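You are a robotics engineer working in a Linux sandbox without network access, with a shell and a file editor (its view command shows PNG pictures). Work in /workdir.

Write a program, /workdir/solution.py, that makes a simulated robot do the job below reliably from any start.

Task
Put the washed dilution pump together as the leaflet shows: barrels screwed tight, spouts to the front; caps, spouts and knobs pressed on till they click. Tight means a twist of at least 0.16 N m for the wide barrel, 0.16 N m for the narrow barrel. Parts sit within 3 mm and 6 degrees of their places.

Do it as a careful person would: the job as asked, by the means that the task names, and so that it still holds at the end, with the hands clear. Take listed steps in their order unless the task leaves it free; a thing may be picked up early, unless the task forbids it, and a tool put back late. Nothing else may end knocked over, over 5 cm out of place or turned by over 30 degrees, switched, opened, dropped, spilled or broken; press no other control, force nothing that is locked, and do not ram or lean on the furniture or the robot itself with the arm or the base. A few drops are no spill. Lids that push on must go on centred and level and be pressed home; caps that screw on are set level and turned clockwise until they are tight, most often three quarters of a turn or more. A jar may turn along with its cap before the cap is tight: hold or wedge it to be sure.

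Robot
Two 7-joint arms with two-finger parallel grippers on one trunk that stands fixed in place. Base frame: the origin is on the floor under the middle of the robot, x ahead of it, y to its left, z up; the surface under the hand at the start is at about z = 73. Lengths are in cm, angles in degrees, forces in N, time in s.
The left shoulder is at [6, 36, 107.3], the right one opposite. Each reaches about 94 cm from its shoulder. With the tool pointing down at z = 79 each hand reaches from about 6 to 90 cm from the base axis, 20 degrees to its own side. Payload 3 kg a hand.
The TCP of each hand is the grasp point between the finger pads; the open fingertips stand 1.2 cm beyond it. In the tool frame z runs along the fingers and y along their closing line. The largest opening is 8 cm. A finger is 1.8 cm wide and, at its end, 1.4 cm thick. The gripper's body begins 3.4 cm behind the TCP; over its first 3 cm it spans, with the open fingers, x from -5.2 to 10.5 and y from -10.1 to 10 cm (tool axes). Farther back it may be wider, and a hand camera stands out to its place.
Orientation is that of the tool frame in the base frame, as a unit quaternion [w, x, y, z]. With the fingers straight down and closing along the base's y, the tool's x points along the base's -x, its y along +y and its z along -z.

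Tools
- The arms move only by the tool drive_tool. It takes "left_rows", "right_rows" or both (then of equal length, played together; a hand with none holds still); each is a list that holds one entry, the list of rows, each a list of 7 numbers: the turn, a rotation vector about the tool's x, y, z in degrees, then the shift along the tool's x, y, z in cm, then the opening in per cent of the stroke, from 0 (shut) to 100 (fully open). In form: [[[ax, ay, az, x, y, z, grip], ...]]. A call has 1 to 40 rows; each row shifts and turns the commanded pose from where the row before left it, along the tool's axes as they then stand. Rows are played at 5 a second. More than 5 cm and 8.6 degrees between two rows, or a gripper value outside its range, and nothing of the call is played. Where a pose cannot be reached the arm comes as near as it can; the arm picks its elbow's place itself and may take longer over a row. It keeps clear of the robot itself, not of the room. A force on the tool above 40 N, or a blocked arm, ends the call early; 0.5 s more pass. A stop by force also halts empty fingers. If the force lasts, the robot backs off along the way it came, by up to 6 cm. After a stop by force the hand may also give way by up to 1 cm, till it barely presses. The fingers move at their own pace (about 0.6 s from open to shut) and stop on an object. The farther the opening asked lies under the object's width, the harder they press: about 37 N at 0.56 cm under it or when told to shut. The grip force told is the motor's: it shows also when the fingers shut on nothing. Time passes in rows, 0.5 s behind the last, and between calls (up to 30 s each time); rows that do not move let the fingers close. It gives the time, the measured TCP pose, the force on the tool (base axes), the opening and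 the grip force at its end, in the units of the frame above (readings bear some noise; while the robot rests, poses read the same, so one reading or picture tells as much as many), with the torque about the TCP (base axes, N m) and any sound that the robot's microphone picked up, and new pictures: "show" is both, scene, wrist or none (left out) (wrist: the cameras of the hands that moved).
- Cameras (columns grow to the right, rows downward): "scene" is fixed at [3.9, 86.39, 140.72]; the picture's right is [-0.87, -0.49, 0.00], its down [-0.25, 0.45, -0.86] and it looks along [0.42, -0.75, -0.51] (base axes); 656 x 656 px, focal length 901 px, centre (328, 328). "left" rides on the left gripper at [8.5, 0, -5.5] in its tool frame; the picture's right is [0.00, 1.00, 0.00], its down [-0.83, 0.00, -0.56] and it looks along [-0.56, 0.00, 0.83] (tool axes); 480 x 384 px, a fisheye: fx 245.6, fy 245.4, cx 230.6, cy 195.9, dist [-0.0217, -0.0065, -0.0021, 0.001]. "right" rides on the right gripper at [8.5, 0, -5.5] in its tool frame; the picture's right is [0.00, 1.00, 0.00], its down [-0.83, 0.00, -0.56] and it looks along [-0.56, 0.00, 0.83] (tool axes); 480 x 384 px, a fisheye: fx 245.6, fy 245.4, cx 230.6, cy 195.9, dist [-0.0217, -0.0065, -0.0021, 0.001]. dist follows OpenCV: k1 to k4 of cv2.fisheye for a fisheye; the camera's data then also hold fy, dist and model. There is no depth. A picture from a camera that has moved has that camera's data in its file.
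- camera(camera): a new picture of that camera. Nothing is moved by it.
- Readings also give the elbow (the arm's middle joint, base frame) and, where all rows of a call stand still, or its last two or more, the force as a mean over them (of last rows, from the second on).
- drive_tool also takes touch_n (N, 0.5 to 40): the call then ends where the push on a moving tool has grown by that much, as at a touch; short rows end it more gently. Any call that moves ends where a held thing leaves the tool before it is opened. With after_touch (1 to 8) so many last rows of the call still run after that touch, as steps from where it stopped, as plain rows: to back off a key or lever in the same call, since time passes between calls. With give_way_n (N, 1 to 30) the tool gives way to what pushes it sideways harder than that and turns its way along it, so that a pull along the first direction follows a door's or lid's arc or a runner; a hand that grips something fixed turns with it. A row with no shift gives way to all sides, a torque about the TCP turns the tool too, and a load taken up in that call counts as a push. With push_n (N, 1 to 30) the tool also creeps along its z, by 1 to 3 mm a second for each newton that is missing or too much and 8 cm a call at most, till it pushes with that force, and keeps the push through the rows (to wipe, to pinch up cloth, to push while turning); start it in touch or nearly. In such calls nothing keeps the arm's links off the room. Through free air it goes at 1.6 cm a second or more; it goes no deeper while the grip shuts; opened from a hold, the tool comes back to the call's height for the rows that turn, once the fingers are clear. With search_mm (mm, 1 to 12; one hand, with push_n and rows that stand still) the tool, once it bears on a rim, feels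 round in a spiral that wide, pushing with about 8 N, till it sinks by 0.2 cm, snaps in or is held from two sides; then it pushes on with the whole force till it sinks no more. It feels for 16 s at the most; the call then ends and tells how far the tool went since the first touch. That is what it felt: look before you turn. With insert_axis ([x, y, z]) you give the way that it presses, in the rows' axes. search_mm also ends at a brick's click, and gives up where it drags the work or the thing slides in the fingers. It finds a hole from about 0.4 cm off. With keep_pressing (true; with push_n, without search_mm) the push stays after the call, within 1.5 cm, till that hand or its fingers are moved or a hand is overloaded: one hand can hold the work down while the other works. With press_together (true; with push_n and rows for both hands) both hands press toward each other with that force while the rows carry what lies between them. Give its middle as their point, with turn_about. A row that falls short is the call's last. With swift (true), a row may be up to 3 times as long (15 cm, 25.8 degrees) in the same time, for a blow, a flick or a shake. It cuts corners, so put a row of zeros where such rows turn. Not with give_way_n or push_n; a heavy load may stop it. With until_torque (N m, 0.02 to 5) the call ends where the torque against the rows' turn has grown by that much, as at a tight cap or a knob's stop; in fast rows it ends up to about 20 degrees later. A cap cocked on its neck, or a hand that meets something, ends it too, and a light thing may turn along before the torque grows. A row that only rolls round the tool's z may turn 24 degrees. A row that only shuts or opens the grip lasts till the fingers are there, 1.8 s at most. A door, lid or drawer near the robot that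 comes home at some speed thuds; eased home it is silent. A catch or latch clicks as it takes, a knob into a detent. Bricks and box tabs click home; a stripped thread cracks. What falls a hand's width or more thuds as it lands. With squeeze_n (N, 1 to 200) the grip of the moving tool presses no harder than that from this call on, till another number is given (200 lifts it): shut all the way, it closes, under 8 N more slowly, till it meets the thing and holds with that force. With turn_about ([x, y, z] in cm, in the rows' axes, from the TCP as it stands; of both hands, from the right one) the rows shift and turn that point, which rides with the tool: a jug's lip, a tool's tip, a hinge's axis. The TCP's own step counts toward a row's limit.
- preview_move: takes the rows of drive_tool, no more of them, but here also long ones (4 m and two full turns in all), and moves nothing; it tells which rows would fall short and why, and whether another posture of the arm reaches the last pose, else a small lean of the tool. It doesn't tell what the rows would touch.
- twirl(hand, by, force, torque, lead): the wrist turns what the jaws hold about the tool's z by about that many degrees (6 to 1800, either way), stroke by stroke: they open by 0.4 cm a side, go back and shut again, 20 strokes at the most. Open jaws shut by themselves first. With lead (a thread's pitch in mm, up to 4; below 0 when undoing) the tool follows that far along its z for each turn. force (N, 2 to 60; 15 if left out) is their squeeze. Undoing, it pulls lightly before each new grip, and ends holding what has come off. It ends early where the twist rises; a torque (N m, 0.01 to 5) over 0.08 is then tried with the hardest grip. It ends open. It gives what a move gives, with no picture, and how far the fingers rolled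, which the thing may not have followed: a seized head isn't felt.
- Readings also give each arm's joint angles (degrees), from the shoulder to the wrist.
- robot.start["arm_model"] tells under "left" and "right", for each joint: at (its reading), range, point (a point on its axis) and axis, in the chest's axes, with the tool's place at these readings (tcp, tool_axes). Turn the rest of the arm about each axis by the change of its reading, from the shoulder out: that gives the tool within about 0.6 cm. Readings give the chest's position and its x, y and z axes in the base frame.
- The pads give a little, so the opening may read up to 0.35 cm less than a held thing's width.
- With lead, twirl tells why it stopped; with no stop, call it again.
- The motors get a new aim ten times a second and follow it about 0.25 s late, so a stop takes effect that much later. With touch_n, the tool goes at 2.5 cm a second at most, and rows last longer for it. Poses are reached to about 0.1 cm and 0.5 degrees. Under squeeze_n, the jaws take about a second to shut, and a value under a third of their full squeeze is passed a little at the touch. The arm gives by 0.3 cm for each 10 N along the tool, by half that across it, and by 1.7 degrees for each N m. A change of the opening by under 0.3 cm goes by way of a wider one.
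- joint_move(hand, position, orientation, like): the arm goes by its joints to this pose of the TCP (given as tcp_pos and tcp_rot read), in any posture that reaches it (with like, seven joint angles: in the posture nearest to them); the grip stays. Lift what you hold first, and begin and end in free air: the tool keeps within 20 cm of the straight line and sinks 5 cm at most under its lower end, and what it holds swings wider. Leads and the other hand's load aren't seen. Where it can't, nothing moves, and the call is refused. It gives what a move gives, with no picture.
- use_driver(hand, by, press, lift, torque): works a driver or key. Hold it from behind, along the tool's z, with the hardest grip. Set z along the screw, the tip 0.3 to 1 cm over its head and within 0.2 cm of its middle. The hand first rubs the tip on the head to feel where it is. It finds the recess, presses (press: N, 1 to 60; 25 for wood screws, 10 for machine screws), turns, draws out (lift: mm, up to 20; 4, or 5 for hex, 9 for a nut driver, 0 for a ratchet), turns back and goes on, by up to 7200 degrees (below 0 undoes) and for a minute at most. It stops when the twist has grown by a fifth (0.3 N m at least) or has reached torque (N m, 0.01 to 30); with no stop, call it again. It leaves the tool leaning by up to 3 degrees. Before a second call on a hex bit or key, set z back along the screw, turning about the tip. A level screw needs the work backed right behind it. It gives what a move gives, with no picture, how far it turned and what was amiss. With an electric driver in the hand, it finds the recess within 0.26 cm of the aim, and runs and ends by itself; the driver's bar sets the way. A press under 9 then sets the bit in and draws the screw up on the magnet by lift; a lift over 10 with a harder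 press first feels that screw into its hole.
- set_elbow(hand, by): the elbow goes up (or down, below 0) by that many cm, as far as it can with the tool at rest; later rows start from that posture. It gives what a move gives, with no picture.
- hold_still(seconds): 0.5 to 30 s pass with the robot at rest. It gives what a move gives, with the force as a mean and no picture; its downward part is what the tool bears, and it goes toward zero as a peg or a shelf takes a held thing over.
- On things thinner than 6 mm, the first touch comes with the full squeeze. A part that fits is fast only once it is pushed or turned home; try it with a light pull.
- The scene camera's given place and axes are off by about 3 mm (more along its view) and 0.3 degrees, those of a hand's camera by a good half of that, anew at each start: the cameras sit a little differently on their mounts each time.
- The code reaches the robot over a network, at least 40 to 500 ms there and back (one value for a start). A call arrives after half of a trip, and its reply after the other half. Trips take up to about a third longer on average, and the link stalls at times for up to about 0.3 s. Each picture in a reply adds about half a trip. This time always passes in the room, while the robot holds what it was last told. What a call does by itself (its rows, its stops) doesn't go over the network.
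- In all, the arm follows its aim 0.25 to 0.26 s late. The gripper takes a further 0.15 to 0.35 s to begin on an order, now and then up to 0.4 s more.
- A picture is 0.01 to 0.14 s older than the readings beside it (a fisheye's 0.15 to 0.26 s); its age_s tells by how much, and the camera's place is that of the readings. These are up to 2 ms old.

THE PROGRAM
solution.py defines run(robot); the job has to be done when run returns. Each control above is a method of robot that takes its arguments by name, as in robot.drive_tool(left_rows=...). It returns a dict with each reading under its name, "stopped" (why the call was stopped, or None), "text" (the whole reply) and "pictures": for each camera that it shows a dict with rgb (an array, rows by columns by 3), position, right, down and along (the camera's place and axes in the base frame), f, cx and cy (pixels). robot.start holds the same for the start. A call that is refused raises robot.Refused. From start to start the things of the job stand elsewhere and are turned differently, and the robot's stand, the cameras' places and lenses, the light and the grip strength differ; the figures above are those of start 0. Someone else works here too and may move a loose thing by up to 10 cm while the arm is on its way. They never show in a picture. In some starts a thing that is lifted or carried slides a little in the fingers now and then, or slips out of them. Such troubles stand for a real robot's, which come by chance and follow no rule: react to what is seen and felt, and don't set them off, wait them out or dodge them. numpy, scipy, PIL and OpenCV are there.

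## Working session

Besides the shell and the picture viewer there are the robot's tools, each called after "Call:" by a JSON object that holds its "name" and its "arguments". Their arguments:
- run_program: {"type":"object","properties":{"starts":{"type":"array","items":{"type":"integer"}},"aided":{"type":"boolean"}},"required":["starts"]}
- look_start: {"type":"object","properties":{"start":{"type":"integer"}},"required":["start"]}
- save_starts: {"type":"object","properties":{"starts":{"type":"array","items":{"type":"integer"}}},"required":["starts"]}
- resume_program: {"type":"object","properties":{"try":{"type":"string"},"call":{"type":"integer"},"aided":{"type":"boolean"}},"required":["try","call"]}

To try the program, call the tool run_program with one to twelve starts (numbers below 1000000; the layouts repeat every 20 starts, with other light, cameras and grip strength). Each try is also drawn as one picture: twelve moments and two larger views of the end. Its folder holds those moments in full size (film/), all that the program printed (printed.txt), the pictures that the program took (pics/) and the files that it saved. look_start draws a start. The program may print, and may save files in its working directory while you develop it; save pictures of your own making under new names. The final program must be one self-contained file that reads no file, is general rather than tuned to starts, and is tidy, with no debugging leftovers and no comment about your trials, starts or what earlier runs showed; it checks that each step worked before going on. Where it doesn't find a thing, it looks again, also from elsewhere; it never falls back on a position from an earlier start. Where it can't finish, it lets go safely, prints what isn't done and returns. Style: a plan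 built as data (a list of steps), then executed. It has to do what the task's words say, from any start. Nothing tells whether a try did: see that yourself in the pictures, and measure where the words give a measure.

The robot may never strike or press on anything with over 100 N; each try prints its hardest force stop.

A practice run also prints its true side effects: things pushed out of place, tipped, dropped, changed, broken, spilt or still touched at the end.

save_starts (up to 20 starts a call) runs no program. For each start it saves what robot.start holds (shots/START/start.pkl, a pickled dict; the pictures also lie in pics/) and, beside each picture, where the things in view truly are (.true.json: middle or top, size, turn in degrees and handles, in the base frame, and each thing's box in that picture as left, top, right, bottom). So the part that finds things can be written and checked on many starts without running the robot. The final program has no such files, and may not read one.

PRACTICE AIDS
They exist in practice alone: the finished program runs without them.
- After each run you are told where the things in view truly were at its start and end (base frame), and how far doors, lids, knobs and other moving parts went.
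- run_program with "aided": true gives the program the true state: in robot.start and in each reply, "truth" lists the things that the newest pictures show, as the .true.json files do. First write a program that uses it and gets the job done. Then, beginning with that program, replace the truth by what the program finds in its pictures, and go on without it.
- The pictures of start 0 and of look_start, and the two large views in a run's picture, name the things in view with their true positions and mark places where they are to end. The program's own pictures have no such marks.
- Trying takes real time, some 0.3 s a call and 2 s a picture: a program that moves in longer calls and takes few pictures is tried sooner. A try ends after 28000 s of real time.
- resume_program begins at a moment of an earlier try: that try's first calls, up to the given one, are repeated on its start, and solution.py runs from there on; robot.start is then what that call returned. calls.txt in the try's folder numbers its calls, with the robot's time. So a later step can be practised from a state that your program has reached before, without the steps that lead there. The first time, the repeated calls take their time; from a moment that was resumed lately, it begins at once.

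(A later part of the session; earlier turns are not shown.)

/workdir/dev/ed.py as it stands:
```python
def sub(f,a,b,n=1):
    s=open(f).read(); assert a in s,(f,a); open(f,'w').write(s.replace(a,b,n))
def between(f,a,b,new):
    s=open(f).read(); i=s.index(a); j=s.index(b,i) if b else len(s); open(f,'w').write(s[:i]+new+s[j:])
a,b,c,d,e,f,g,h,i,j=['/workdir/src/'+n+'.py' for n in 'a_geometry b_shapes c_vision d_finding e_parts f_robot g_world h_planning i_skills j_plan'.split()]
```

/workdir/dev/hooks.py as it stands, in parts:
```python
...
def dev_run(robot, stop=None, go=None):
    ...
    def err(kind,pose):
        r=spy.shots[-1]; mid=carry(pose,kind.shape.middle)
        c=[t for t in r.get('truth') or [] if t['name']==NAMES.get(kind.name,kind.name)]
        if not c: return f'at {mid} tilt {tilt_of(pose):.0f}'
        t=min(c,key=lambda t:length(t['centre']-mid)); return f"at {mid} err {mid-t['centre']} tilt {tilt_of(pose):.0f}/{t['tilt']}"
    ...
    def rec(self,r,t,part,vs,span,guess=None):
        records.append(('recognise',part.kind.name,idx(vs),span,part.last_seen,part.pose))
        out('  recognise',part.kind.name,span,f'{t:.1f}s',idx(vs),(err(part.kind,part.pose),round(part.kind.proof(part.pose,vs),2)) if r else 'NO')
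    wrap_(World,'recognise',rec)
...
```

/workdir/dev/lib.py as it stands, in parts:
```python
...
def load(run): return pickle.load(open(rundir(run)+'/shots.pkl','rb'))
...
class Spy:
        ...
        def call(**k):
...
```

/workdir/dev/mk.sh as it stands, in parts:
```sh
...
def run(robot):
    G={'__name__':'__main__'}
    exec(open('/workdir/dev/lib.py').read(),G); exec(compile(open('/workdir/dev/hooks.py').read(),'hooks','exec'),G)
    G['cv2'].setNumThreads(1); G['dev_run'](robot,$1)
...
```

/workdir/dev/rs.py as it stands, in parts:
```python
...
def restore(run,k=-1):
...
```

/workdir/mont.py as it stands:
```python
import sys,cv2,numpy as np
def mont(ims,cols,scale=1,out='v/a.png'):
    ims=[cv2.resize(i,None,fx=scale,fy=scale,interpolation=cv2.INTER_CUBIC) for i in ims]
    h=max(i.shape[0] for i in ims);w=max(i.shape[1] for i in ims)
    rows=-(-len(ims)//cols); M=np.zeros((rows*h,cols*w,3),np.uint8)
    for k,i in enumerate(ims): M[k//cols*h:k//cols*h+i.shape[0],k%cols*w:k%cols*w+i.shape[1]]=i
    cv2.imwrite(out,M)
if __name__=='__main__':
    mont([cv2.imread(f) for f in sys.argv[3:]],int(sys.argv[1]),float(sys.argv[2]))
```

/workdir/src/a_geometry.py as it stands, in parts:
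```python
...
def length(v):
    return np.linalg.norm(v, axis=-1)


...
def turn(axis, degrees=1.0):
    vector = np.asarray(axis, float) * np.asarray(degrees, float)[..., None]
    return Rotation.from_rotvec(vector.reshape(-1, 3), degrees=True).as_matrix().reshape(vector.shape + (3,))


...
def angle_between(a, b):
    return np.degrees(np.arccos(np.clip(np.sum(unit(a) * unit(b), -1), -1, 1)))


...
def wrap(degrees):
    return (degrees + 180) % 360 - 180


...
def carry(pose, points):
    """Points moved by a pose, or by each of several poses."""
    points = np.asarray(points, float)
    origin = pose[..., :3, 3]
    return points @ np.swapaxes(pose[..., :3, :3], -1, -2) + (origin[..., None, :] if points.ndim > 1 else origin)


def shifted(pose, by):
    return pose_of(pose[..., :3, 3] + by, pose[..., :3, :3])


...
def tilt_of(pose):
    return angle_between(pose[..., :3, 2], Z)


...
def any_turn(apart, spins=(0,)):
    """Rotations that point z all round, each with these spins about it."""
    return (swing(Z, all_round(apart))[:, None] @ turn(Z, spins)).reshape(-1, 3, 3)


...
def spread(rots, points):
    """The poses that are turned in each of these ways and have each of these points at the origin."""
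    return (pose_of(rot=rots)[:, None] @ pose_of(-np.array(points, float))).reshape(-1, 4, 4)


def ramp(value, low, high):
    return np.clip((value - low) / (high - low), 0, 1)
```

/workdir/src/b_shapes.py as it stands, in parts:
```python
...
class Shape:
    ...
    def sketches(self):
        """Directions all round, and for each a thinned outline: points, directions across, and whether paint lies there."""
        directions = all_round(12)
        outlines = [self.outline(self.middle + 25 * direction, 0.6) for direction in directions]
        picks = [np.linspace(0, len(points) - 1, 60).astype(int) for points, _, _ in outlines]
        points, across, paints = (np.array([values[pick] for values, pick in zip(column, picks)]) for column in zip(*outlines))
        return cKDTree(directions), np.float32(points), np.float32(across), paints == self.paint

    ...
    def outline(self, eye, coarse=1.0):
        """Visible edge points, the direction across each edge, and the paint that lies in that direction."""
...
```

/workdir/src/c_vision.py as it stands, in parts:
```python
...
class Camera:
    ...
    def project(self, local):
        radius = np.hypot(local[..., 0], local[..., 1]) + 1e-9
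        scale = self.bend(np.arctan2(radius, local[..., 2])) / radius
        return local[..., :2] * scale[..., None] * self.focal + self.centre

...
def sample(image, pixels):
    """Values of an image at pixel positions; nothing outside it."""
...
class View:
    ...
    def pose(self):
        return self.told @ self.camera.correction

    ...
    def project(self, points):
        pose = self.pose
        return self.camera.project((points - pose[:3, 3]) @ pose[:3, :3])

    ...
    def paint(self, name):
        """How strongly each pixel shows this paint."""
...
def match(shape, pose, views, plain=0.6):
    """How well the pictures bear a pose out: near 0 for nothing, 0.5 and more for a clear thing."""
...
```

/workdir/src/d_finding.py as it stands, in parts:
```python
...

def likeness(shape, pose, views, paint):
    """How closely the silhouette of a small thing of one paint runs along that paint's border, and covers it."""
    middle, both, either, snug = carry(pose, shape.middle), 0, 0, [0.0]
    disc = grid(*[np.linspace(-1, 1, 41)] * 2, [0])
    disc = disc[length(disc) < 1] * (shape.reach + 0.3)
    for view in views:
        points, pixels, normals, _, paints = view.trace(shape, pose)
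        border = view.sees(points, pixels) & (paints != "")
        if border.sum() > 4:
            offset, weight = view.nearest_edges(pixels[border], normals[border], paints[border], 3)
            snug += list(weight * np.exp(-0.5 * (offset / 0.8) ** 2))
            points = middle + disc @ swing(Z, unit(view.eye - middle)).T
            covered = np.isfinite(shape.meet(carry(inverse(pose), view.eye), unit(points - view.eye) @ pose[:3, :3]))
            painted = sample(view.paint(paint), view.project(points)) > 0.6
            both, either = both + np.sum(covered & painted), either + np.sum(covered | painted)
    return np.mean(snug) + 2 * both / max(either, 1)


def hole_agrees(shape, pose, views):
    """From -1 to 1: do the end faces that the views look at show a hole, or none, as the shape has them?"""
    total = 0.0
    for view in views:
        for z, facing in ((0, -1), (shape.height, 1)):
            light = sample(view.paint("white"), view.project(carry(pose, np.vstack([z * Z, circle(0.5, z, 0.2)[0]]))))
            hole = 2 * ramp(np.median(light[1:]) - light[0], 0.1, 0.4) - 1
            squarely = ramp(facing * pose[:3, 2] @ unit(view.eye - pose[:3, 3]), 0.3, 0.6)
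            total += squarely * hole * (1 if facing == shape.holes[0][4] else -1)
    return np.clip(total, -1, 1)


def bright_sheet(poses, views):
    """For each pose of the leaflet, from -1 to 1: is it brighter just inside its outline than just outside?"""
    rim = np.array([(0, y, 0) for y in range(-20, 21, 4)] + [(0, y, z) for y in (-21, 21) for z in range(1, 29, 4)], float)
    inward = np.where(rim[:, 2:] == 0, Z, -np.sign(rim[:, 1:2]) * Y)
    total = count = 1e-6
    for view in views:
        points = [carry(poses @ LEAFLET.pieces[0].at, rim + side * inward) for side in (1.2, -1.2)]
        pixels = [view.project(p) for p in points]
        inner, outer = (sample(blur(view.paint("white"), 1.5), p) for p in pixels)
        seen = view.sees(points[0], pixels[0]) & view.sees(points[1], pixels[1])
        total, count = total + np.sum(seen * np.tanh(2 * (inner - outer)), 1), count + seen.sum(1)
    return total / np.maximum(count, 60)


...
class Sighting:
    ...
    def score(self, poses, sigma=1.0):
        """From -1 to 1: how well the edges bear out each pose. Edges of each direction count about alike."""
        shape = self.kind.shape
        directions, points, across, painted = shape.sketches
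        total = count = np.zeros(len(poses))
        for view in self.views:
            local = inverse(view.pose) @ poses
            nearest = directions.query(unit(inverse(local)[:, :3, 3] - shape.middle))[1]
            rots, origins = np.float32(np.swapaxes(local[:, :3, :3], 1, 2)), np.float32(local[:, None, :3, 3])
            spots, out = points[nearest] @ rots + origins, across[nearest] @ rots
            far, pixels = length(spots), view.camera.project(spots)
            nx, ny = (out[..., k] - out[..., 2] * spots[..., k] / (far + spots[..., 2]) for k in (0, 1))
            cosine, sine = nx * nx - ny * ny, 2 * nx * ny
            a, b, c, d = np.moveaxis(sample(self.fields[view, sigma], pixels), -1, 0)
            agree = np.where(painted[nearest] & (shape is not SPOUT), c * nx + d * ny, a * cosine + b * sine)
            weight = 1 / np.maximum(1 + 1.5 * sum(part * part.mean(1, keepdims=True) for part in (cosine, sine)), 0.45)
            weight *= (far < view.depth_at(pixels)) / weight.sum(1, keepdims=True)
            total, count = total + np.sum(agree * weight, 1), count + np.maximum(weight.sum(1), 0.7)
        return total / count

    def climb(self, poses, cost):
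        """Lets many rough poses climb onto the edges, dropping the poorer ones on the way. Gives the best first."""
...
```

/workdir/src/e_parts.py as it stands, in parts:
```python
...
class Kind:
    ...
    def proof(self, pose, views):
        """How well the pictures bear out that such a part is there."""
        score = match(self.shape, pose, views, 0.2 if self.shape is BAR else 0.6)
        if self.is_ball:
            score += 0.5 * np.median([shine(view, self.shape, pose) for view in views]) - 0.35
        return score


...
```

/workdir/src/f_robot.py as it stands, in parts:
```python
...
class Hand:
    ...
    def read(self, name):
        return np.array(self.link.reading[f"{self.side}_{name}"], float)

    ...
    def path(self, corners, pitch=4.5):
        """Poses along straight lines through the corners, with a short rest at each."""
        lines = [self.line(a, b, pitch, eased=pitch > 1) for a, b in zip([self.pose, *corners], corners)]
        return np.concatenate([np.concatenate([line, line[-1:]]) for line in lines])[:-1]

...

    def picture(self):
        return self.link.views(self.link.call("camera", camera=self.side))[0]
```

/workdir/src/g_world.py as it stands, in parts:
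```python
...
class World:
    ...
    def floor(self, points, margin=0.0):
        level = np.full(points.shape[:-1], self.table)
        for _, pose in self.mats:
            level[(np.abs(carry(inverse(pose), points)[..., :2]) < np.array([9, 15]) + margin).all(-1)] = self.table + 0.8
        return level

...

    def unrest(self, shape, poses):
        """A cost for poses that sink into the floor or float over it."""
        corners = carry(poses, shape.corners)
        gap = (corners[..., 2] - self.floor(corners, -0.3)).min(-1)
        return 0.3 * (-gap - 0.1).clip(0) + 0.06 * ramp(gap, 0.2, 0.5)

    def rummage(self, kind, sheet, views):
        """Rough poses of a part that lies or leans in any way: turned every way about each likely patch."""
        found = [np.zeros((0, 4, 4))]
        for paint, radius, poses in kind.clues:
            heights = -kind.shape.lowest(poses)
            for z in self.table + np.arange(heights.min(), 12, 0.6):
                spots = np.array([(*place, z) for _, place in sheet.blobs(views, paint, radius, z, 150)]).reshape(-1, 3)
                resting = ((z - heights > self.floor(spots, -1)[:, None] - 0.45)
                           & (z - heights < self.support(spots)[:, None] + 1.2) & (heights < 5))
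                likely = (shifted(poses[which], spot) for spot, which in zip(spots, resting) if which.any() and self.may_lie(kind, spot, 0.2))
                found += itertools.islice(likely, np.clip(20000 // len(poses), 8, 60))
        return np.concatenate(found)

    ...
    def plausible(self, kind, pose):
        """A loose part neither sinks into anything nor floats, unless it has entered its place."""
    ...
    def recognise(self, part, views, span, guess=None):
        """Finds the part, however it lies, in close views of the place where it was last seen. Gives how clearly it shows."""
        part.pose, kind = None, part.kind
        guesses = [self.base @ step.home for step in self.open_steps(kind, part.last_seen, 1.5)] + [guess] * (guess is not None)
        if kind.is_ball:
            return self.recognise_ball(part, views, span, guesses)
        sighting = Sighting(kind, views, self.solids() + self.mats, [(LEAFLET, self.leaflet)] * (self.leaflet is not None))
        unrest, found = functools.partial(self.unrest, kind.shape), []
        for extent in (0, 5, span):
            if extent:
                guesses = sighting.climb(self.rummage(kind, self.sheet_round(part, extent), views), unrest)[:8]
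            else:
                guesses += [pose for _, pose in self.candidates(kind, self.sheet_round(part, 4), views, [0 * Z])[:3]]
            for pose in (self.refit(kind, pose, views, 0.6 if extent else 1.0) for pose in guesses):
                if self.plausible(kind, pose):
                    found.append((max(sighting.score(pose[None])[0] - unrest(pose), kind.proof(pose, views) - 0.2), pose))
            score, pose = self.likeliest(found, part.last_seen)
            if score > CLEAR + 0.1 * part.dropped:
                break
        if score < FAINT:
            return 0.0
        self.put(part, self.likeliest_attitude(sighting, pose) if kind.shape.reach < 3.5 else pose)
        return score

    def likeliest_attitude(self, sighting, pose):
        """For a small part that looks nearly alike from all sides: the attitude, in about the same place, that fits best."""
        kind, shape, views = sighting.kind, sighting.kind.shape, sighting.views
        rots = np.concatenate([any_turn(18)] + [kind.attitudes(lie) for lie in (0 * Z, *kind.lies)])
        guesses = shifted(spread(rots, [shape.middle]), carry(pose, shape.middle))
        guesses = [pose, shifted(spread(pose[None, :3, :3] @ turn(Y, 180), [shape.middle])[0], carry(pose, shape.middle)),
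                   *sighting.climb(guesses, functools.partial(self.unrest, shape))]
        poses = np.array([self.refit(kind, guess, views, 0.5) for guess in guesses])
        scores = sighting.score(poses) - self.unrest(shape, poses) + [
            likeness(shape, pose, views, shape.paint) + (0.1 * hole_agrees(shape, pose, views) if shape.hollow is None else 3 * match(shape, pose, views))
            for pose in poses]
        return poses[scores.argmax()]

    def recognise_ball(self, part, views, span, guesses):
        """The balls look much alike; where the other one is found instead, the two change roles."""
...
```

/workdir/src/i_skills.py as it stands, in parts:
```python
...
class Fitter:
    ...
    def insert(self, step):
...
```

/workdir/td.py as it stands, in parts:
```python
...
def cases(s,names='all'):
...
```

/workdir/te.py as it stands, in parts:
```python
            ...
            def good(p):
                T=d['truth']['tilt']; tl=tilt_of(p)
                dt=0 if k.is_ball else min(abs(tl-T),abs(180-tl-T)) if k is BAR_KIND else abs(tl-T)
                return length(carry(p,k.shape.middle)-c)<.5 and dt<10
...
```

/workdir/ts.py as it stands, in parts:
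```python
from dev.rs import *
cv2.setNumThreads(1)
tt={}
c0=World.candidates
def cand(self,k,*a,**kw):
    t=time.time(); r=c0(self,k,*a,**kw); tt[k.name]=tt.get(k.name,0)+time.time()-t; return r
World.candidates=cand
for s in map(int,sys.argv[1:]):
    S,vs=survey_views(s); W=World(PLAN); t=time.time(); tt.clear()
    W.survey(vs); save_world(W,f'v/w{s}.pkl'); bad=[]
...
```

View /workdir/v/a.png

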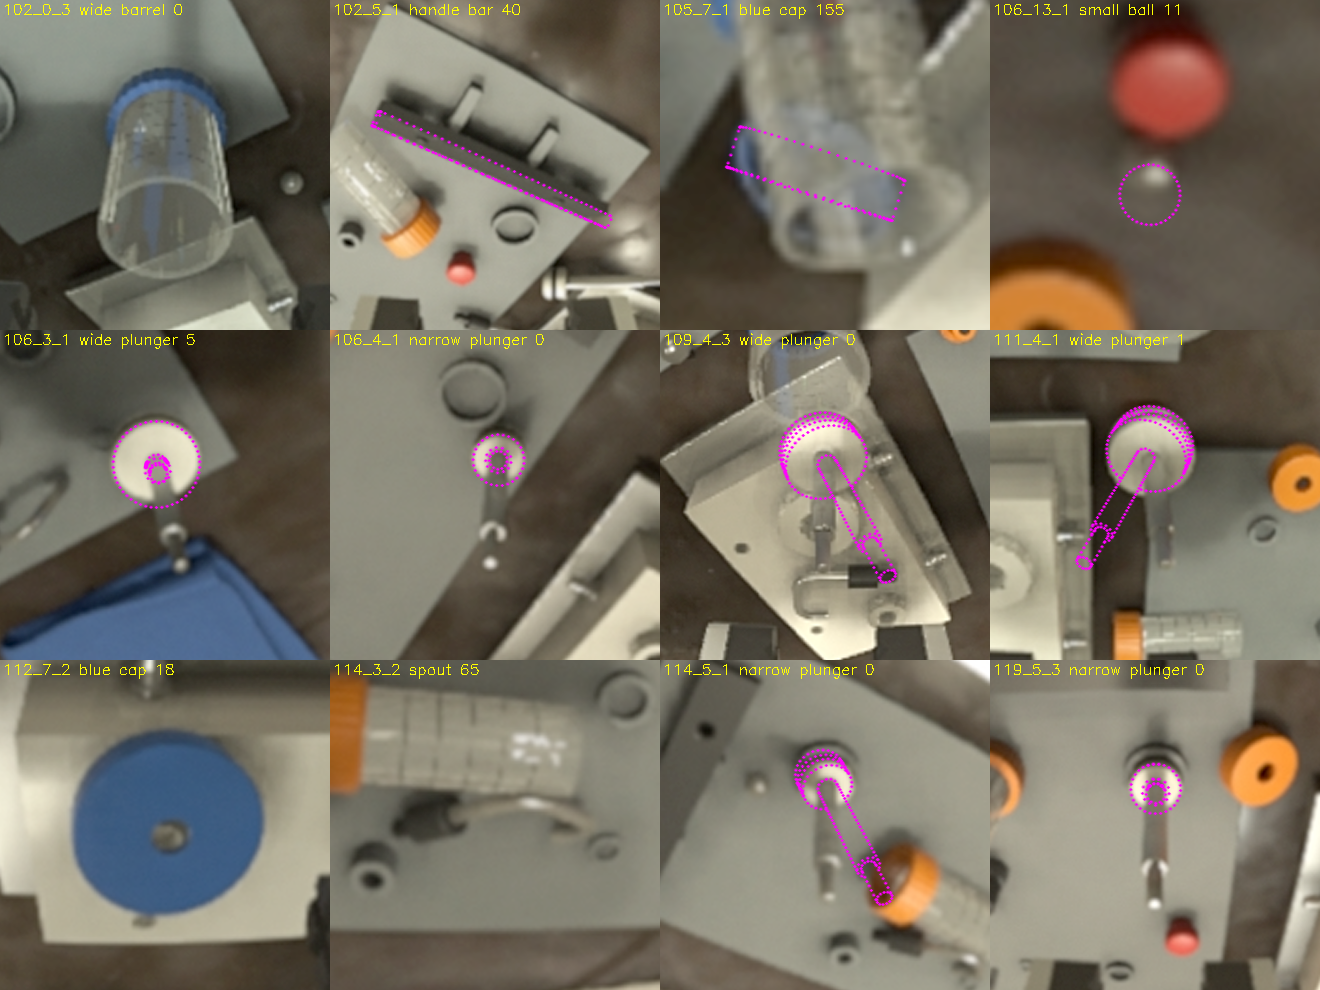

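```bash
cd /workdir; cat > /tmp/e3.py <<'EOF'
exec(open('/workdir/dev/ed.py').read())
sub(b,'''a thinned outline: points, directions across, and whether paint lies there."""''','''a thinned outline: its length, points, directions across, and where paint lies."""''')
sub(b,'''        return cKDTree(directions), np.float32(points)''','''        sizes = np.array([len(outline[0]) for outline in outlines])
        return cKDTree(directions), sizes / sizes.mean(), np.float32(points)''')
sub(d,'directions, points, across, painted = shape.sketches','directions, sizes, points, across, painted = shape.sketches')
sub(d,'''            total, count = total + np.sum(agree * weight, 1), count + np.maximum(weight.sum(1), 0.7)
        return total / count''','''            total = total + sizes[nearest] * np.sum(agree * weight, 1)
            count = count + np.maximum(sizes[nearest] * np.maximum(weight.sum(1), 0.7), 0.7)
        return total / count''')
between(g,'    def unrest(','    def rummage(','''    def unrest(self, kind, poses):
        """A cost for poses that sink into the floor, float over it, or would have to lean on something."""
        corners = carry(poses, kind.shape.corners)
        gap = (corners[..., 2] - self.floor(corners, -0.3)).min(-1)
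        leaning = np.abs(tilt_of(poses)[..., None] - length(np.array([0 * Z, *kind.lies]))).min(-1)
        return 0.3 * (-gap - 0.1).clip(0) + 0.06 * ramp(gap, 0.2, 0.5) + 0.04 * ramp(leaning, 5, 10) * kind.is_long

''')
sub(g,'functools.partial(self.unrest, kind.shape)','functools.partial(self.unrest, kind)')
sub(g,'functools.partial(self.unrest, shape)','functools.partial(self.unrest, kind)')
sub(g,'self.unrest(shape, poses)','self.unrest(kind, poses)')
sub(g,'''                if self.plausible(kind, pose):
                    found.append((max(sighting.score(pose[None])[0] - unrest(pose), kind.proof(pose, views) - 0.2), pose))
''','''                score = sighting.score(pose[None])[0]
                if self.plausible(kind, pose):
                    found.append((max(score, kind.proof(pose, views) - 0.2) - unrest(pose), pose))
                elif part.dropped:
                    found.append((score - unrest(pose) - 0.1, pose))
''')
EOF
python3 /tmp/e3.py; export OMP_NUM_THREADS=1; (timeout 570 python3 td.py plunger,barrel,cap,bar 102 105 106 109 > /tmp/o1.txt 2>&1 &  timeout 570 python3 td.py plunger,barrel,cap,bar 111 112 114 119 > /tmp/o2.txt 2>&1; wait); cat /tmp/o1.txt /tmp/o2.txt | grep -E 'WRONG|NO|ok 0.[34]|rror'; cat /tmp/o1.txt /tmp/o2.txt | wc -l
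```

```text
102 4 narrow plunger T 79 d6 z75.0 ok 0.37 | ok 0.41 | ok 0.39 28s
102 5 handle bar T 40 d2 z74.9 ok 0.43 | ok 0.50 38s
105 7 blue cap T 155 d6 z74.8 WRONG 0.37 e0.6 t30 | ok 0.42 | ok 0.65 14s
106 3 wide plunger T 5 d2 z78.6 WRONG 0.45 e1.4 t23 | ok 0.44 18s
106 4 narrow plunger T 0 d2 z78.5 WRONG 0.43 e1.3 t22 | ok 0.43 19s
109 4 wide plunger T 0 d6 z82.7 NO | NO | NO 35s
111 1 narrow barrel T 90 d10 z75.2 ok 0.51 | ok 0.52 | ok 0.46 24s
111 4 wide plunger T 1 d5 z80.4 ok 0.37 | ok 0.44 | WRONG 0.38 e0.9 t15 30s
111 5 narrow plunger T 88 d8 z74.3 ok 0.43 | ok 0.44 | ok 0.43 29s
112 0 wide barrel T 0 d0 z78.0 ok 0.49 | ok 0.52 12s
112 6 handle bar T 90 d2 z74.2 ok 0.37 | ok 0.40 52s
112 7 blue cap T 18 d6 z79.5 ok 0.38 | ok 0.41 11s
114 5 narrow plunger T 0 d0 z78.5 ok 0.47 | ok 0.47 20s
119 5 narrow plunger T 0 d4 z78.5 ok 0.48 | ok 0.49 | WRONG 0.45 e1.1 t21 32s
53
```

```bash
cd /workdir; cat > /tmp/e4.py <<'EOF'
exec(open('/workdir/dev/ed.py').read())
between(g,'        leaning = np.abs(','    def rummage(','''        leaning = np.abs(wrap(2 * tilt_of(poses))) / 2
        return 0.3 * (-gap - 0.1).clip(0) + 0.06 * ramp(gap, 0.2, 0.5) + 0.05 * ramp(np.minimum(leaning, 80 - leaning), 5, 12) * kind.is_long

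''')
EOF
python3 /tmp/e4.py; export OMP_NUM_THREADS=1; (timeout 570 python3 td.py plunger 102 105 106 109 111 112 114 119 > /tmp/o1.txt 2>&1 &  timeout 570 python3 ts.py 0 1 2 3 4 5 6 7 8 9 10 > /tmp/o2.txt 2>&1; wait); cat /tmp/o1.txt /tmp/o2.txt
```

```text
102 4 narrow plunger T 79 d6 z75.0 ok 0.41 | ok 0.45 | ok 0.43 39s
105 4 wide plunger T 0 d1 z77.7 ok 0.61 | ok 0.60 5s
105 5 narrow plunger T 0 d0 z78.5 ok 0.52 | ok 0.52 27s
106 3 wide plunger T 5 d2 z78.6 ok 0.43 | ok 0.47 20s
106 4 narrow plunger T 0 d2 z78.5 WRONG 0.42 e1.3 t22 | ok 0.43 23s
109 4 wide plunger T 0 d6 z82.7 NO | NO | NO 40s
109 5 narrow plunger T 0 d0 z78.5 ok 0.54 | ok 0.51 24s
111 4 wide plunger T 1 d5 z80.4 ok 0.40 | ok 0.44 | ok 0.52 36s
111 5 narrow plunger T 88 d8 z74.3 ok 0.47 | ok 0.45 | ok 0.46 30s
112 4 wide plunger T 0 d5 z77.7 ok 0.57 | ok 0.53 | ok 0.55 14s
112 5 narrow plunger T 0 d3 z78.5 ok 0.52 | ok 0.52 | ok 0.47 36s
114 4 wide plunger T 0 d4 z78.5 ok 0.54 | ok 0.56 | ok 0.56 19s
114 5 narrow plunger T 0 d0 z78.5 ok 0.47 | ok 0.47 26s
119 4 wide plunger T 103 d12 z74.3 ok 0.64 | ok 0.62 | ok 0.52 19s
119 5 narrow plunger T 0 d4 z78.5 ok 0.48 | ok 0.49 | WRONG 0.39 e1.4 t23 36s
0 45s {} 2 9147 [ 86. -13.  73.] ['knob [-0.2 -0.1 -0.1] tilt 3/180']
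1 46s {'wide plunger': 5} 2 8968 [87. -6. 73.] ['knob [-0.1  0.1 -0. ] tilt 2/180']
2 40s {} 2 5951 [93. -1. 73.] ['wide plunger [ 0.9 -0.2  0.2] tilt 1/15']
3 38s {} 2 8019 [97. -7. 73.] []
4 41s {} 2 8601 [ 87. -10.  73.] ['small ball [  9.1 -14.4  -0.3] tilt 0/0', 'orange cage [-0.3 -0.1  0.4] tilt 3/108']
5 38s {} 2 9098 [84. -3. 73.] []
6 43s {} 2 10101 [ 85. -16.  73.] ['small ball [0.1 0.1 0.7] tilt 0/0']
7 48s {'spout': 6} 2 8948 [89. -7. 73.] []
8 47s {} 2 8420 [ 86. -11.  73.] ['blue cage [0.1 0.1 0.4] tilt 2/128', 'orange cap [-0.1  0.1 -0. ] tilt 10/24']
9 44s {'spout': 5} 2 8394 [87. -3. 73.] []
10 39s {} 2 7604 [85.  2. 73.] ['wide plunger [ 1.  -0.   0.5] tilt 2/23', 'knob [ 0.1  0.  -0.1] tilt 4/83']
```

```bash
cd /workdir; cat > tn.py <<'EOF'
# recognition at the recorded close looks of ordinary runs
from dev.rs import *
cv2.setNumThreads(1)
for run in sys.argv[1:]:
    F,W,P,S,V,states,R=restore(run,0); done=set(); n=0; T0=time.time()
    for r in R:
        if r[0]!='recognise' or r[4] is None or (r[1],r[2][-1][0]//4) in done: continue
        done.add((r[1],r[2][-1][0]//4))
        st=[s for s in states if s['shot']<=r[2][-1][0]][-1]; W.base=st['base']
        for p,(a,b,c,d) in zip(W.parts,st['parts']): p.pose,p.last_seen,p.fitted,p.dropped=a,b,c,d
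        part=min((p for p in W.parts if p.kind.name==r[1] and not p.fitted),key=lambda p: length(p.last_seen-r[4]) if p.last_seen is not None else 99); k=part.kind
        guess=part.pose if part.pose is not None and length(part.middle-r[4])<2 else None; part.last_seen=r[4] if guess is None else part.last_seen; vs=V(r[2]); t=time.time()
        sc=W.recognise(part,vs,13,guess); n+=1
        T=[t_ for t_ in S[r[2][-1][0]].get('truth') or [] if t_['name']==NAMES.get(k.name,k.name)]
        if not T: continue
        if not sc: print(run,k.name,r[2],'NO','old',r[5] is not None,[(t_['centre'],t_['tilt']) for t_ in T],r[4],flush=True); continue
        T=min(T,key=lambda t_:length(t_['centre']-part.middle)); e=part.middle-T['centre']
        if length(e)>.3 or not k.is_ball and abs(T['tilt']-tilt_of(part.pose))>6 or sc<CLEAR or time.time()-t>10:
            print(run,k.name,r[2],f'{sc:.2f}',e,f"tilt {tilt_of(part.pose):.0f}/{T['tilt']} {time.time()-t:.0f}s",flush=True)
    print(run,n,f'{time.time()-T0:.0f}s',flush=True)
EOF
ls runs | grep -E '^01[4-8]' | tr '\n' ' '; export OMP_NUM_THREADS=1; (timeout 570 python3 tn.py 016_start2 018_start10 018_start0 018_start1 018_start4 018_start8 > /tmp/o1.txt 2>&1 &  timeout 570 python3 tn.py 018_start7 018_start9 018_start17 017_start14 017_start7 > /tmp/o2.txt 2>&1; wait); cat /tmp/o1.txt /tmp/o2.txt
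```

```text
014_start1 014_start10 014_start11 014_start12 014_start3 014_start4 014_start6 014_start7 015_start13 015_start15 015_start16 015_start17 015_start18 015_start19 016_start0 016_start2 016_start5 016_start9 017_start0 017_start12 017_start14 017_start5 017_start6 017_start7 017_start8 017_start9 018_start0 018_start1 018_start10 018_start17 018_start4 018_start7 018_start8 018_start9 016_start2 7 17s
018_start10 spout [(70, 'left'), (71, 'left')] 0.45 [ 0.11 -0.01 -0.15] tilt 5/5 12s
018_start10 knob [(85, 'left'), (86, 'left')] 0.58 [ 0.11 -0.13  0.26] tilt 32/83 2s
018_start10 26 72s
018_start0 knob [(112, 'right'), (113, 'right')] NO old False [([62.5, -10.6, 74.0], 83), ([55.4, -3.2, 91.6], 14)] [ 55.36 -10.92  90.65]
018_start0 knob [(146, 'right'), (147, 'right')] 0.55 [-0.04 -0.06  0.09] tilt 91/83 2s
018_start0 27 61s
018_start1 spout [(70, 'left'), (71, 'left')] 0.43 [ 0.04 -0.   -0.07] tilt 5/4 15s
018_start1 knob [(107, 'left'), (108, 'left')] 0.58 [-0.03  0.13  0.03] tilt 6/83 2s
018_start1 knob [(114, 'left'), (115, 'left')] 0.58 [0.12 0.08 0.12] tilt 12/83 2s
018_start1 26 57s
018_start4 orange cage [(50, 'right'), (51, 'right')] 0.56 [-0.07  0.01  0.13] tilt 112/68 3s
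018_start4 orange cage [(61, 'right'), (62, 'right')] NO old False [([70.2, -43.9, 74.0], 68)] [ 53.44 -12.92  74.42]
018_start4 orange cage [(63, 'right'), (64, 'right')] NO old False [([70.2, -43.9, 74.0], 68)] [ 53.44 -12.92  74.42]
018_start4 orange cage [(71, 'right'), (72, 'right')] 0.51 [ 0.22 -0.02  0.63] tilt 132/68 3s
018_start4 orange cage [(75, 'right'), (76, 'right')] 0.48 [-0.05  0.12  0.48] tilt 136/68 3s
018_start4 15 39s
018_start8 small ball [(19, 'left'), (20, 'left')] 0.92 [ 2.35 -3.73  0.01] tilt 0/0 1s
018_start8 small ball [(25, 'left'), (26, 'left')] 0.62 [ 2.37 -3.68  0.01] tilt 0/5 1s
018_start8 orange cage [(46, 'right'), (47, 'right')] 0.59 [-0.09  0.24  0.07] tilt 7/0 2s
018_start8 spout [(84, 'left'), (85, 'left')] 0.37 [ 0.04  0.05 -0.  ] tilt 55/56 17s
018_start8 spout [(88, 'left'), (89, 'left')] 0.43 [ 0.04 -0.03 -0.03] tilt 7/8 15s
018_start8 spout [(102, 'right'), (103, 'right')] NO old False [([60.0, 27.6, 75.4], 56), ([47.3, -2.5, 80.1], 0)] [ 88.25 -32.4   77.48]
018_start8 spout [(103, 'right'), (104, 'right')] NO old True [([60.0, 27.6, 75.4], 56), ([47.3, -2.5, 80.1], 0)] [ 89.15 -32.2   76.42]
018_start8 spout [(107, 'right'), (108, 'right')] NO old True [([60.0, 27.6, 75.4], 56), ([47.3, -2.5, 80.1], 0)] [ 88.87 -32.2   76.26]
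018_start8 spout [(111, 'right'), (112, 'right')] NO old False [([60.0, 27.6, 75.4], 56), ([47.3, -2.5, 80.1], 0)] [ 88.87 -32.2   76.26]
018_start8 spout [(115, 'right'), (116, 'right')] NO old False [([60.0, 27.6, 75.4], 56), ([47.3, -2.5, 80.1], 0)] [ 88.79 -31.9   76.7 ]
018_start8 spout [(120, 'right'), (121, 'right')] NO old True [([60.0, 27.6, 75.4], 56), ([47.3, -2.5, 80.1], 0)] [ 88.74 -32.13  76.3 ]
018_start8 spout [(125, 'right'), (126, 'right')] NO old False [([60.0, 27.6, 75.4], 56), ([47.3, -2.5, 80.1], 0)] [ 77.02 -26.11  77.24]
018_start8 spout [(128, 'right'), (129, 'right')] NO old False [([60.0, 27.6, 75.4], 56), ([47.3, -2.5, 80.1], 0)] [ 85.24 -32.12  77.54]
018_start8 spout [(131, 'right'), (132, 'right')] NO old True [([60.0, 27.6, 75.4], 56), ([47.3, -2.5, 80.1], 0)] [ 88.81 -31.9   76.3 ]
018_start8 27 187s
018_start7 narrow plunger [(58, 'right'), (59, 'right')] 0.41 [-0.03  0.01  0.02] tilt 0/0 10s
018_start7 spout [(77, 'left'), (78, 'left')] 0.35 [ 0.01 -0.04 -0.03] tilt 3/5 26s
018_start7 spout [(82, 'right'), (83, 'right')] 0.47 [-0.01 -0.01 -0.  ] tilt 8/8 10s
018_start7 spout [(89, 'right'), (90, 'right')] 0.47 [ 0.   -0.02 -0.04] tilt 8/8 12s
018_start7 19 90s
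018_start9 spout [(71, 'left'), (72, 'left')] 0.33 [-0.1  -0.12 -0.04] tilt 4/5 19s
018_start9 15 46s
018_start17 orange cage [(33, 'left'), (34, 'left')] 0.59 [ 0.02 -0.09  0.21] tilt 116/68 3s
018_start17 10 25s
017_start14 19 27s
017_start7 spout [(72, 'right'), (73, 'right')] 0.43 [-0.01 -0.01 -0.06] tilt 7/7 16s
017_start7 spout [(75, 'right'), (76, 'right')] NO old True [([52.3, -7.5, 80.1], 0), ([85.5, -22.3, 74.6], 115)] [ 85.17 -22.29  74.84]
017_start7 spout [(79, 'right'), (80, 'right')] 0.33 [-0.06  0.06  0.03] tilt 112/115 15s
017_start7 spout [(84, 'right'), (85, 'right')] NO old False [([52.3, -7.5, 80.1], 0), ([85.5, -22.3, 74.6], 115)] [ 85.55 -22.24  74.47]
017_start7 spout [(87, 'right'), (88, 'right')] NO old False [([52.3, -7.5, 80.1], 0), ([85.5, -22.3, 74.6], 115)] [ 85.53 -22.25  74.5 ]
017_start7 spout [(92, 'right'), (93, 'right')] 0.40 [-0.1   0.1   0.12] tilt 112/115 15s
017_start7 spout [(95, 'right'), (96, 'right')] NO old True [([52.3, -7.5, 80.1], 0), ([85.5, -22.3, 74.6], 115)] [ 85.26 -22.74  74.59]
017_start7 19 124s
```

```bash
cd /workdir; cat > /tmp/e5.py <<'EOF'
exec(open('/workdir/dev/ed.py').read())
between(g,'    def likeliest_attitude(','    def recognise_ball(','''    def likeliest_attitude(self, sighting, pose):
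        """For a small part that looks nearly alike from all sides: the attitude, in about the same place, that fits best."""
        def about_middle(rots):
            return shifted(spread(rots, [shape.middle]), carry(pose, shape.middle))

        kind, shape, views = sighting.kind, sighting.kind.shape, sighting.views
        lies = [0 * Z, *kind.lies]
        guesses = [pose, *about_middle(np.concatenate([pose[None, :3, :3] @ turn(Y, 180), *map(kind.attitudes, lies)])),
                   *sighting.climb(about_middle(any_turn(18)), functools.partial(self.unrest, kind))[:6]]
        poses = np.array([fit(shape, guess, views, (0.3, 0.3, 0.3, 3, 3, 10), windows=(3, 2, 1.5)) for guess in guesses])
        leaning = ramp(np.abs(tilt_of(poses)[:, None] - length(np.array(lies))).min(1), 5, 12)
        terms=np.array([sighting.score(poses), self.unrest(kind, poses), leaning, [likeness(shape, pose, views, shape.paint) for pose in poses],
               [hole_agrees(shape, pose, views) for pose in poses], [match(shape, pose, views) for pose in poses]]).T
        self.terms=(poses,terms)
        return poses[(terms@(1,-1,0,1,.1,0)).argmax()]

''')
EOF
python3 /tmp/e5.py; cat > tk.py <<'EOF'
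# attitude candidates of small parts -> v/att_*.pkl
from td import *
out=[]
if sys.argv[1]=='drops':
  for s in (102,105,106,109,111,112,114,119):
    for n,F,W,part,d,c,V in cases(s,'knob,cage,cap'):
        for idx,at in [(d['views'],d['expected'])]+([(d['near'],c+(.5,.3,0))] if d['near'] else []):
            part.last_seen=at; part.dropped=True; vs=V(idx)
            if W.recognise(part,vs,18) and length(part.middle-c)<1.5: out.append((f'019_start{s}',idx,part.kind.name,c,d['truth'],*W.terms,[v.eye for v in vs]))
else:
  for run in [os.path.basename(r) for r in sorted(glob.glob('runs/01[5678]_*'))]:
    try: F,W,P,S,V,states,R=restore(run,0)
    except Exception: continue
    done=set()
    for r in R:
        if r[0]!='recognise' or r[5] is None or not any(a in r[1] for a in ('knob','cage','cap')) or (r[1],r[2][-1][0]) in done: continue
        done.add((r[1],r[2][-1][0]))
        st=[s for s in states if s['shot']<=r[2][-1][0]][-1]; W.base=st['base']
        for p,(a,b,c,d) in zip(W.parts,st['parts']): p.pose,p.last_seen,p.fitted,p.dropped=a,b,c,d
        part=min((p for p in W.parts if p.kind.name==r[1] and not p.fitted),key=lambda p: length(p.last_seen-r[4]) if p.last_seen is not None else 99); k=part.kind
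        T=[t_ for t_ in S[r[2][-1][0]].get('truth') or [] if t_['name']==NAMES.get(k.name,k.name) and length(t_['centre']-r[4])<1.5]
        if not T or T[0]['tilt']<3 and len(done)%3: continue
        part.last_seen=r[4]; vs=V(r[2])
        if W.recognise(part,vs,13,r[5]) and length(part.middle-T[0]['centre'])<1.5: out.append((run,r[2],k.name,np.array(T[0]['centre']),T[0],*W.terms,[v.eye for v in vs]))
pickle.dump(out,open(f'v/att_{sys.argv[1]}.pkl','wb')); print(len(out))
EOF
export OMP_NUM_THREADS=1; (timeout 570 python3 tk.py drops > /tmp/o1.txt 2>&1 &  timeout 570 python3 tk.py runs > /tmp/o2.txt 2>&1; wait); cat /tmp/o1.txt /tmp/o2.txt
```

```text
64
100
```

```bash
cd /workdir; cat > tk2.py <<'EOF'
from dev.rs import *
D=pickle.load(open('v/att_drops.pkl','rb'))+pickle.load(open('v/att_runs.pkl','rb'))
K={s.kind.name:s.kind for s in PLAN}
def errs(w,names,show=False):
    bad=0
    for run,idx,name,c,T,poses,terms,eyes in D:
        if not any(a in name for a in names): continue
        k=K[name]; sc=terms@w; t=tilt_of(poses); e=length(carry(poses,k.shape.middle)-c); good=(abs(t-T['tilt'])<12)&(e<.4); j=sc.argmax()
        end=poses[j][:3,2]*np.sign(poses[j][2,2]); unseen=k.is_stubby and all(angle_between(eye-c,end)>55 for eye in eyes)
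        if not good[j]:
            bad+=not unseen
            if show:
                g=np.flatnonzero(good); print(run,idx,name,'T',T['tilt'],'UNSEEN'*bool(unseen),f'got {t[j]:.0f} e{e[j]:.1f}',terms[j],*((f'{t[g[sc[g].argmax()]]:.0f}',terms[g[sc[g].argmax()]]) if len(g) else ('none',)))
    return bad
for names in (['knob'],['cage'],['cap']):
    R=sorted((errs(np.array(w),names),w) for w in itertools.product((0,1,2),(-1,),(0,-.05,-.15),(0,.5,1),(0,.1,.3),(0,1,2)))
    print(names,sum(any(a in d[2] for a in names) for d in D),R[:12]); errs(np.array(R[0][1]),names,True)
EOF
python3 tk2.py
```

```text
['knob'] 73 [(0, (0, -1, -0.15, 0.5, 0, 0)), (0, (0, -1, -0.15, 1, 0, 0)), (0, (0, -1, -0.05, 0.5, 0, 0)), (0, (0, -1, -0.05, 1, 0, 0)), (0, (0, -1, 0, 0.5, 0, 0)), (0, (0, -1, 0, 1, 0, 0)), (0, (1, -1, -0.15, 0.5, 0, 0)), (0, (1, -1, -0.15, 1, 0, 0)), (0, (1, -1, -0.05, 0.5, 0, 0)), (0, (1, -1, -0.05, 1, 0, 0)), (0, (1, -1, 0, 0.5, 0, 0)), (0, (1, -1, 0, 1, 0, 0))]
['cage'] 53 [(0, (1, -1, -0.15, 1, 0, 0)), (1, (0, -1, -0.05, 1, 0, 0)), (1, (1, -1, -0.15, 0, 0, 0)), (1, (1, -1, -0.15, 0.5, 0, 0)), (1, (1, -1, -0.05, 0, 0, 0)), (1, (1, -1, -0.05, 0.5, 0, 0)), (1, (1, -1, -0.05, 0.5, 0, 1)), (1, (1, -1, -0.05, 1, 0, 0)), (1, (1, -1, -0.05, 1, 0, 1)), (1, (1, -1, 0, 0, 0, 0)), (1, (1, -1, 0, 0.5, 0, 0)), (1, (1, -1, 0, 1, 0, 0))]
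018_start4 [(50, 'right'), (51, 'right')] orange cage T 68 UNSEEN got 113 e0.2 [0.53 0.   0.01 2.06 0.   0.57] 68 [ 0.54  0.    0.    1.98 -0.08  0.51]
['cap'] 38 [(0, (0, -1, -0.05, 0.5, 0, 1)), (0, (0, -1, -0.05, 0.5, 0, 2)), (0, (0, -1, -0.05, 1, 0, 1)), (0, (0, -1, -0.05, 1, 0, 2)), (0, (0, -1, -0.05, 1, 0.1, 2)), (0, (0, -1, 0, 0.5, 0, 1)), (0, (0, -1, 0, 0.5, 0, 2)), (0, (0, -1, 0, 1, 0, 1)), (0, (0, -1, 0, 1, 0, 2)), (0, (0, -1, 0, 1, 0.1, 2)), (0, (1, -1, -0.15, 0, 0, 2)), (0, (1, -1, -0.15, 0.5, 0, 2))]
```

```bash
cd /workdir; cat > /tmp/q.py <<'EOF'
import sys; sys.path.insert(0,'/workdir')
exec(open('tk2.py').read().split('for names in')[0])
def margins(w,names):
    m=[]
    for run,idx,name,c,T,poses,terms,eyes in D:
        if not any(a in name for a in names): continue
        k=K[name]; sc=terms@w; t=tilt_of(poses); e=length(carry(poses,k.shape.middle)-c); good=(abs(t-T['tilt'])<12)&(e<.4); bad=abs(t-T['tilt'])>20
        j=np.flatnonzero(good)[sc[good].argmax()]
        end=poses[j][:3,2]*np.sign(poses[j][2,2])
        if k.is_stubby and all(angle_between(eye-c,end)>55 for eye in eyes): continue
        m.append(sc[good].max()-sc[bad].max())
    return np.sort(m)[:7]
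for w in [(1,-1,-.1,1,0,0),(1,-1,-.1,1,.05,0),(1,-1,-.1,1,.1,0),(1,-1,-.1,.5,0,0),(1,-1,-.1,.5,0,.5),(1,-1,-.1,1,0,1),(1,-1,-.05,1,0,2),(0,-1,-.05,.5,0,2)]:
    print(w)
    for names in (['knob'],['cage'],['cap']): print('  ',names,errs(np.array(w),names),margins(np.array(w),names))
errs(np.array((1,-1,-.1,1,.1,0)),['knob','cage'],True)
EOF
python3 /tmp/q.py
```

```text
(1, -1, -0.1, 1, 0, 0)
   ['knob'] 0 [0.13 0.13 0.15 0.16 0.16 0.16 0.17]
   ['cage'] 0 [0.04 0.08 0.12 0.12 0.13 0.14 0.14]
   ['cap'] 1 [-0.01  0.01  0.04  0.08  0.14  0.15  0.22]
(1, -1, -0.1, 1, 0.05, 0)
   ['knob'] 0 [0.17 0.22 0.23 0.23 0.24 0.25 0.26]
   ['cage'] 2 [0.04 0.09 0.12 0.21 0.23 0.23 0.24]
   ['cap'] 0 [0.04 0.04 0.07 0.08 0.08 0.12 0.14]
(1, -1, -0.1, 1, 0.1, 0)
   ['knob'] 2 [0.17 0.22 0.24 0.29 0.29 0.31 0.33]
   ['cage'] 3 [0.04 0.1  0.12 0.25 0.28 0.29 0.3 ]
   ['cap'] 1 [-0.06  0.02  0.04  0.07  0.11  0.12  0.17]
(1, -1, -0.1, 0.5, 0, 0)
   ['knob'] 0 [0.06 0.06 0.07 0.09 0.09 0.09 0.09]
   ['cage'] 1 [0.05 0.06 0.08 0.08 0.09 0.09 0.1 ]
   ['cap'] 3 [-0.04 -0.02 -0.    0.06  0.09  0.12  0.14]
(1, -1, -0.1, 0.5, 0, 0.5)
   ['knob'] 2 [0.01 0.04 0.07 0.07 0.08 0.08 0.08]
   ['cage'] 1 [0.08 0.09 0.1  0.1  0.13 0.13 0.13]
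   ['cap'] 0 [0.01 0.03 0.04 0.09 0.11 0.15 0.18]
(1, -1, -0.1, 1, 0, 1)
   ['knob'] 3 [0.02 0.07 0.09 0.13 0.15 0.16 0.16]
   ['cage'] 2 [0.13 0.13 0.13 0.17 0.2  0.2  0.21]
   ['cap'] 0 [0.07 0.12 0.13 0.13 0.19 0.19 0.3 ]
(1, -1, -0.05, 1, 0, 2)
   ['knob'] 18 [-0.13 -0.11 -0.04 -0.03 -0.02  0.    0.08]
   ['cage'] 3 [0.15 0.17 0.21 0.21 0.22 0.24 0.25]
   ['cap'] 0 [0.16 0.24 0.24 0.26 0.27 0.29 0.37]
(0, -1, -0.05, 0.5, 0, 2)
   ['knob'] 29 [-0.22 -0.21 -0.17 -0.16 -0.16 -0.14 -0.12]
   ['cage'] 3 [-0.11  0.07  0.09  0.13  0.15  0.16  0.18]
   ['cap'] 0 [0.08 0.09 0.11 0.14 0.15 0.16 0.24]
018_start1 [(107, 'left'), (108, 'left')] knob T 83  got 4 e0.1 [0.51 0.   0.   2.24 1.   0.78] 83 [ 0.54  0.    0.    2.3  -0.34  0.54]
018_start1 [(114, 'left'), (115, 'left')] knob T 83  got 0 e0.1 [0.5  0.   0.   2.21 1.   0.77] 84 [ 0.52  0.    0.    2.32 -0.4   0.55]
018_start4 [(50, 'right'), (51, 'right')] orange cage T 68 UNSEEN got 113 e0.2 [0.53 0.   0.01 2.06 0.   0.57] 68 [ 0.54  0.    0.    1.98 -0.08  0.51]
018_start4 [(71, 'right'), (72, 'right')] orange cage T 68  got 108 e0.4 [0.44 0.03 0.   1.56 1.   0.47] 64 [0.49 0.   0.   1.52 0.   0.37]
018_start4 [(73, 'right'), (74, 'right')] orange cage T 68  got 102 e0.4 [0.47 0.01 0.16 1.57 1.   0.42] 68 [ 0.43  0.01  0.    1.61 -0.37  0.38]
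018_start4 [(75, 'right'), (76, 'right')] orange cage T 68  got 107 e0.3 [0.41 0.01 0.   1.58 1.   0.46] 71 [ 0.48  0.    0.    1.62 -0.18  0.39]
```

```bash
cd /workdir; cat > /tmp/e6.py <<'EOF'
exec(open('/workdir/dev/ed.py').read())
between(g,'        terms=np.array(','    def recognise_ball(','''        looks = [likeness(shape, pose, views) + (0 if kind.is_stubby else 2 * match(shape, pose, views)) for pose in poses]
        return poses[(looks + sighting.score(poses) - self.unrest(kind, poses) - 0.1 * leaning).argmax()]

''')
between(d,'def hole_agrees(','def bright_sheet(','')
sub(d,'def likeness(shape, pose, views, paint):','def likeness(shape, pose, views):')
sub(d,'sample(view.paint(paint), view.project(points)) > 0.6','sample(view.paint(shape.paint), view.project(points)) > 0.6')
sub(f,'''

    def picture(self):
        return self.link.views(self.link.call("camera", camera=self.side))[0]''','')
k='/workdir/dev/hooks.py'
sub(k,"(err(part.kind,part.pose),round(part.kind.proof(part.pose,vs),2)) if r else 'NO')","(err(part.kind,part.pose),round(float(r),2)) if r else 'NO')")
EOF
python3 /tmp/e6.py; python3 - <<'EOF'
exec(open('/workdir/dev/lib.py').read())
for k in dict.fromkeys(s.kind for s in PLAN): print(k.name,round(k.shape.reach,2),k.is_stubby)
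EOF
cat mc.py; cat t.py
```

```text
large ball 0.9 False
small ball 0.6 False
blue cage 1.56 True
orange cage 1.48 True
wide barrel 5.04 False
narrow barrel 4.62 False
wide plunger 5.08 False
narrow plunger 4.82 False
blue cap 2.78 False
orange cap 1.91 False
spout 3.97 False
handle bar 7.61 False
knob 1.34 True
from dev.rs import *
cv2.setNumThreads(1)
seed=int(sys.argv[1]); rng=np.random.default_rng(seed)
for k in map(int,sys.argv[3:]):
  step=PLAN[k]; kind=step.kind
  for n in range(int(sys.argv[2])):
    s=int(rng.choice([0,2,3,5,6,7,9,12,13,16])); F,W,P=true_world(s,k); p=W.parts[k]; start=p.middle; p.pose=None
    lies=[l for l in kind.lies if length(l)>30] or [0*Z]; lie=lies[n%len(lies)]
    while True:
        at=start+rng.uniform(0,.7)**2*(W.base[:3,3]-start)+rng.normal(0,3,3); at[2]=W.floor(at[None])[0]
        pose=kind.resting(turn(Z,rng.uniform(0,360))@turn(lie),at)
        if kind.shape.gaps(pose[None],W.obstacles(),2)[0]>.5 and W.over_floor(kind.shape,pose)>-.1: break
    W.put(p,pose); t=time.time(); log=[]
    for it in range(6):
        H,aim=P.choose(p,[step,*step.halts,None])
        if H is None:
            b=P.blocker(p); log.append('NONE '+str(b and b.kind.name))
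            if b is None: break
            b.pose=None; continue
        c,g=P.placing(H,*(P.seats(aim) if aim else P.stands(kind,p.pose)))
        if aim is step: log.append(f'done {H.cost+c:.0f}'); break
        if aim: W.put(p,g); log.append(f'halt {H.cost+c:.0f}'); continue
        if kind.spins==ROUND:
            rest=kind.topples_to(tilt_of(g)); m=carry(g,kind.shape.middle); m[2]=W.table
            log.append(f'{tilt_of(g):.0f}>{rest}'); g=kind.resting(turn(Z,heading(g[:3,2]))@turn(Y,rest),m)
        else: log.append('moved')
        W.put(p,g)
    print(kind.name,s,np.round(at[:2]),f'T{length(lie):.0f}',log,f'{time.time()-t:.0f}s',flush=True)
from dev.rs import *
cv2.setNumThreads(1)
only=os.environ.get('ONLY')
for s in map(int,sys.argv[1:]):
    F,W,P=load_world(s)
    for p in W.parts:
        T=true_things(s,p.kind); T=min(T,key=lambda t:length(t['centre']-p.middle))
        if length(T['centre']-p.middle)>1.5 or abs(T['tilt']-tilt_of(p.pose))>12 and not p.kind.is_ball or p.kind.is_ball:
            R=turn(Z,T['yaw'])@turn(Y,T['tilt'])
            if p.kind is BAR_KIND: R=turn(Z,T['yaw'])
            W.put(p,pose_of(np.array(T['centre'])-R@p.kind.shape.middle,R))
    for step in PLAN:
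        p=min([p for p in W.parts if p.kind is step.kind and not p.fitted],key=lambda p:length(p.middle-(W.base@step.home)[:3,3]+(0,-20*np.sign(step.place[1])*W.base[1,1],0)))
        if not only or p.kind.name in only:
            t=time.time(); H,aim=P.choose(p,[step,*step.halts,None]); direct=aim is step; txt=''; c=99
            if H:
                c,g=P.placing(H,*(P.seats(aim) if aim else P.stands(p.kind,p.pose))); T=g@inverse(H.inside); c+=H.cost
                txt=f'{H.hand.side} pick {H.cost:.1f} tilt {180-tilt_of(H.tool):.0f} w{H.grip.width} x{H.grip.tool[0,3]} | put tilt {180-tilt_of(T):.0f} {tilt_of(g):.0f}'
            else:
                b=P.blocker(p); txt='NONE, blocker '+str(b and b.kind.name)
            if c>16 or only or not direct: print(s,p.kind.name,np.round(p.middle),f'T{tilt_of(p.pose):.0f}',f'{c:.1f}',('HALT' if aim else 'STAGE') if H and not direct else '',txt,f'| {time.time()-t:.0f}s',flush=True)
        p.pose,p.fitted=W.base@step.home,True
```

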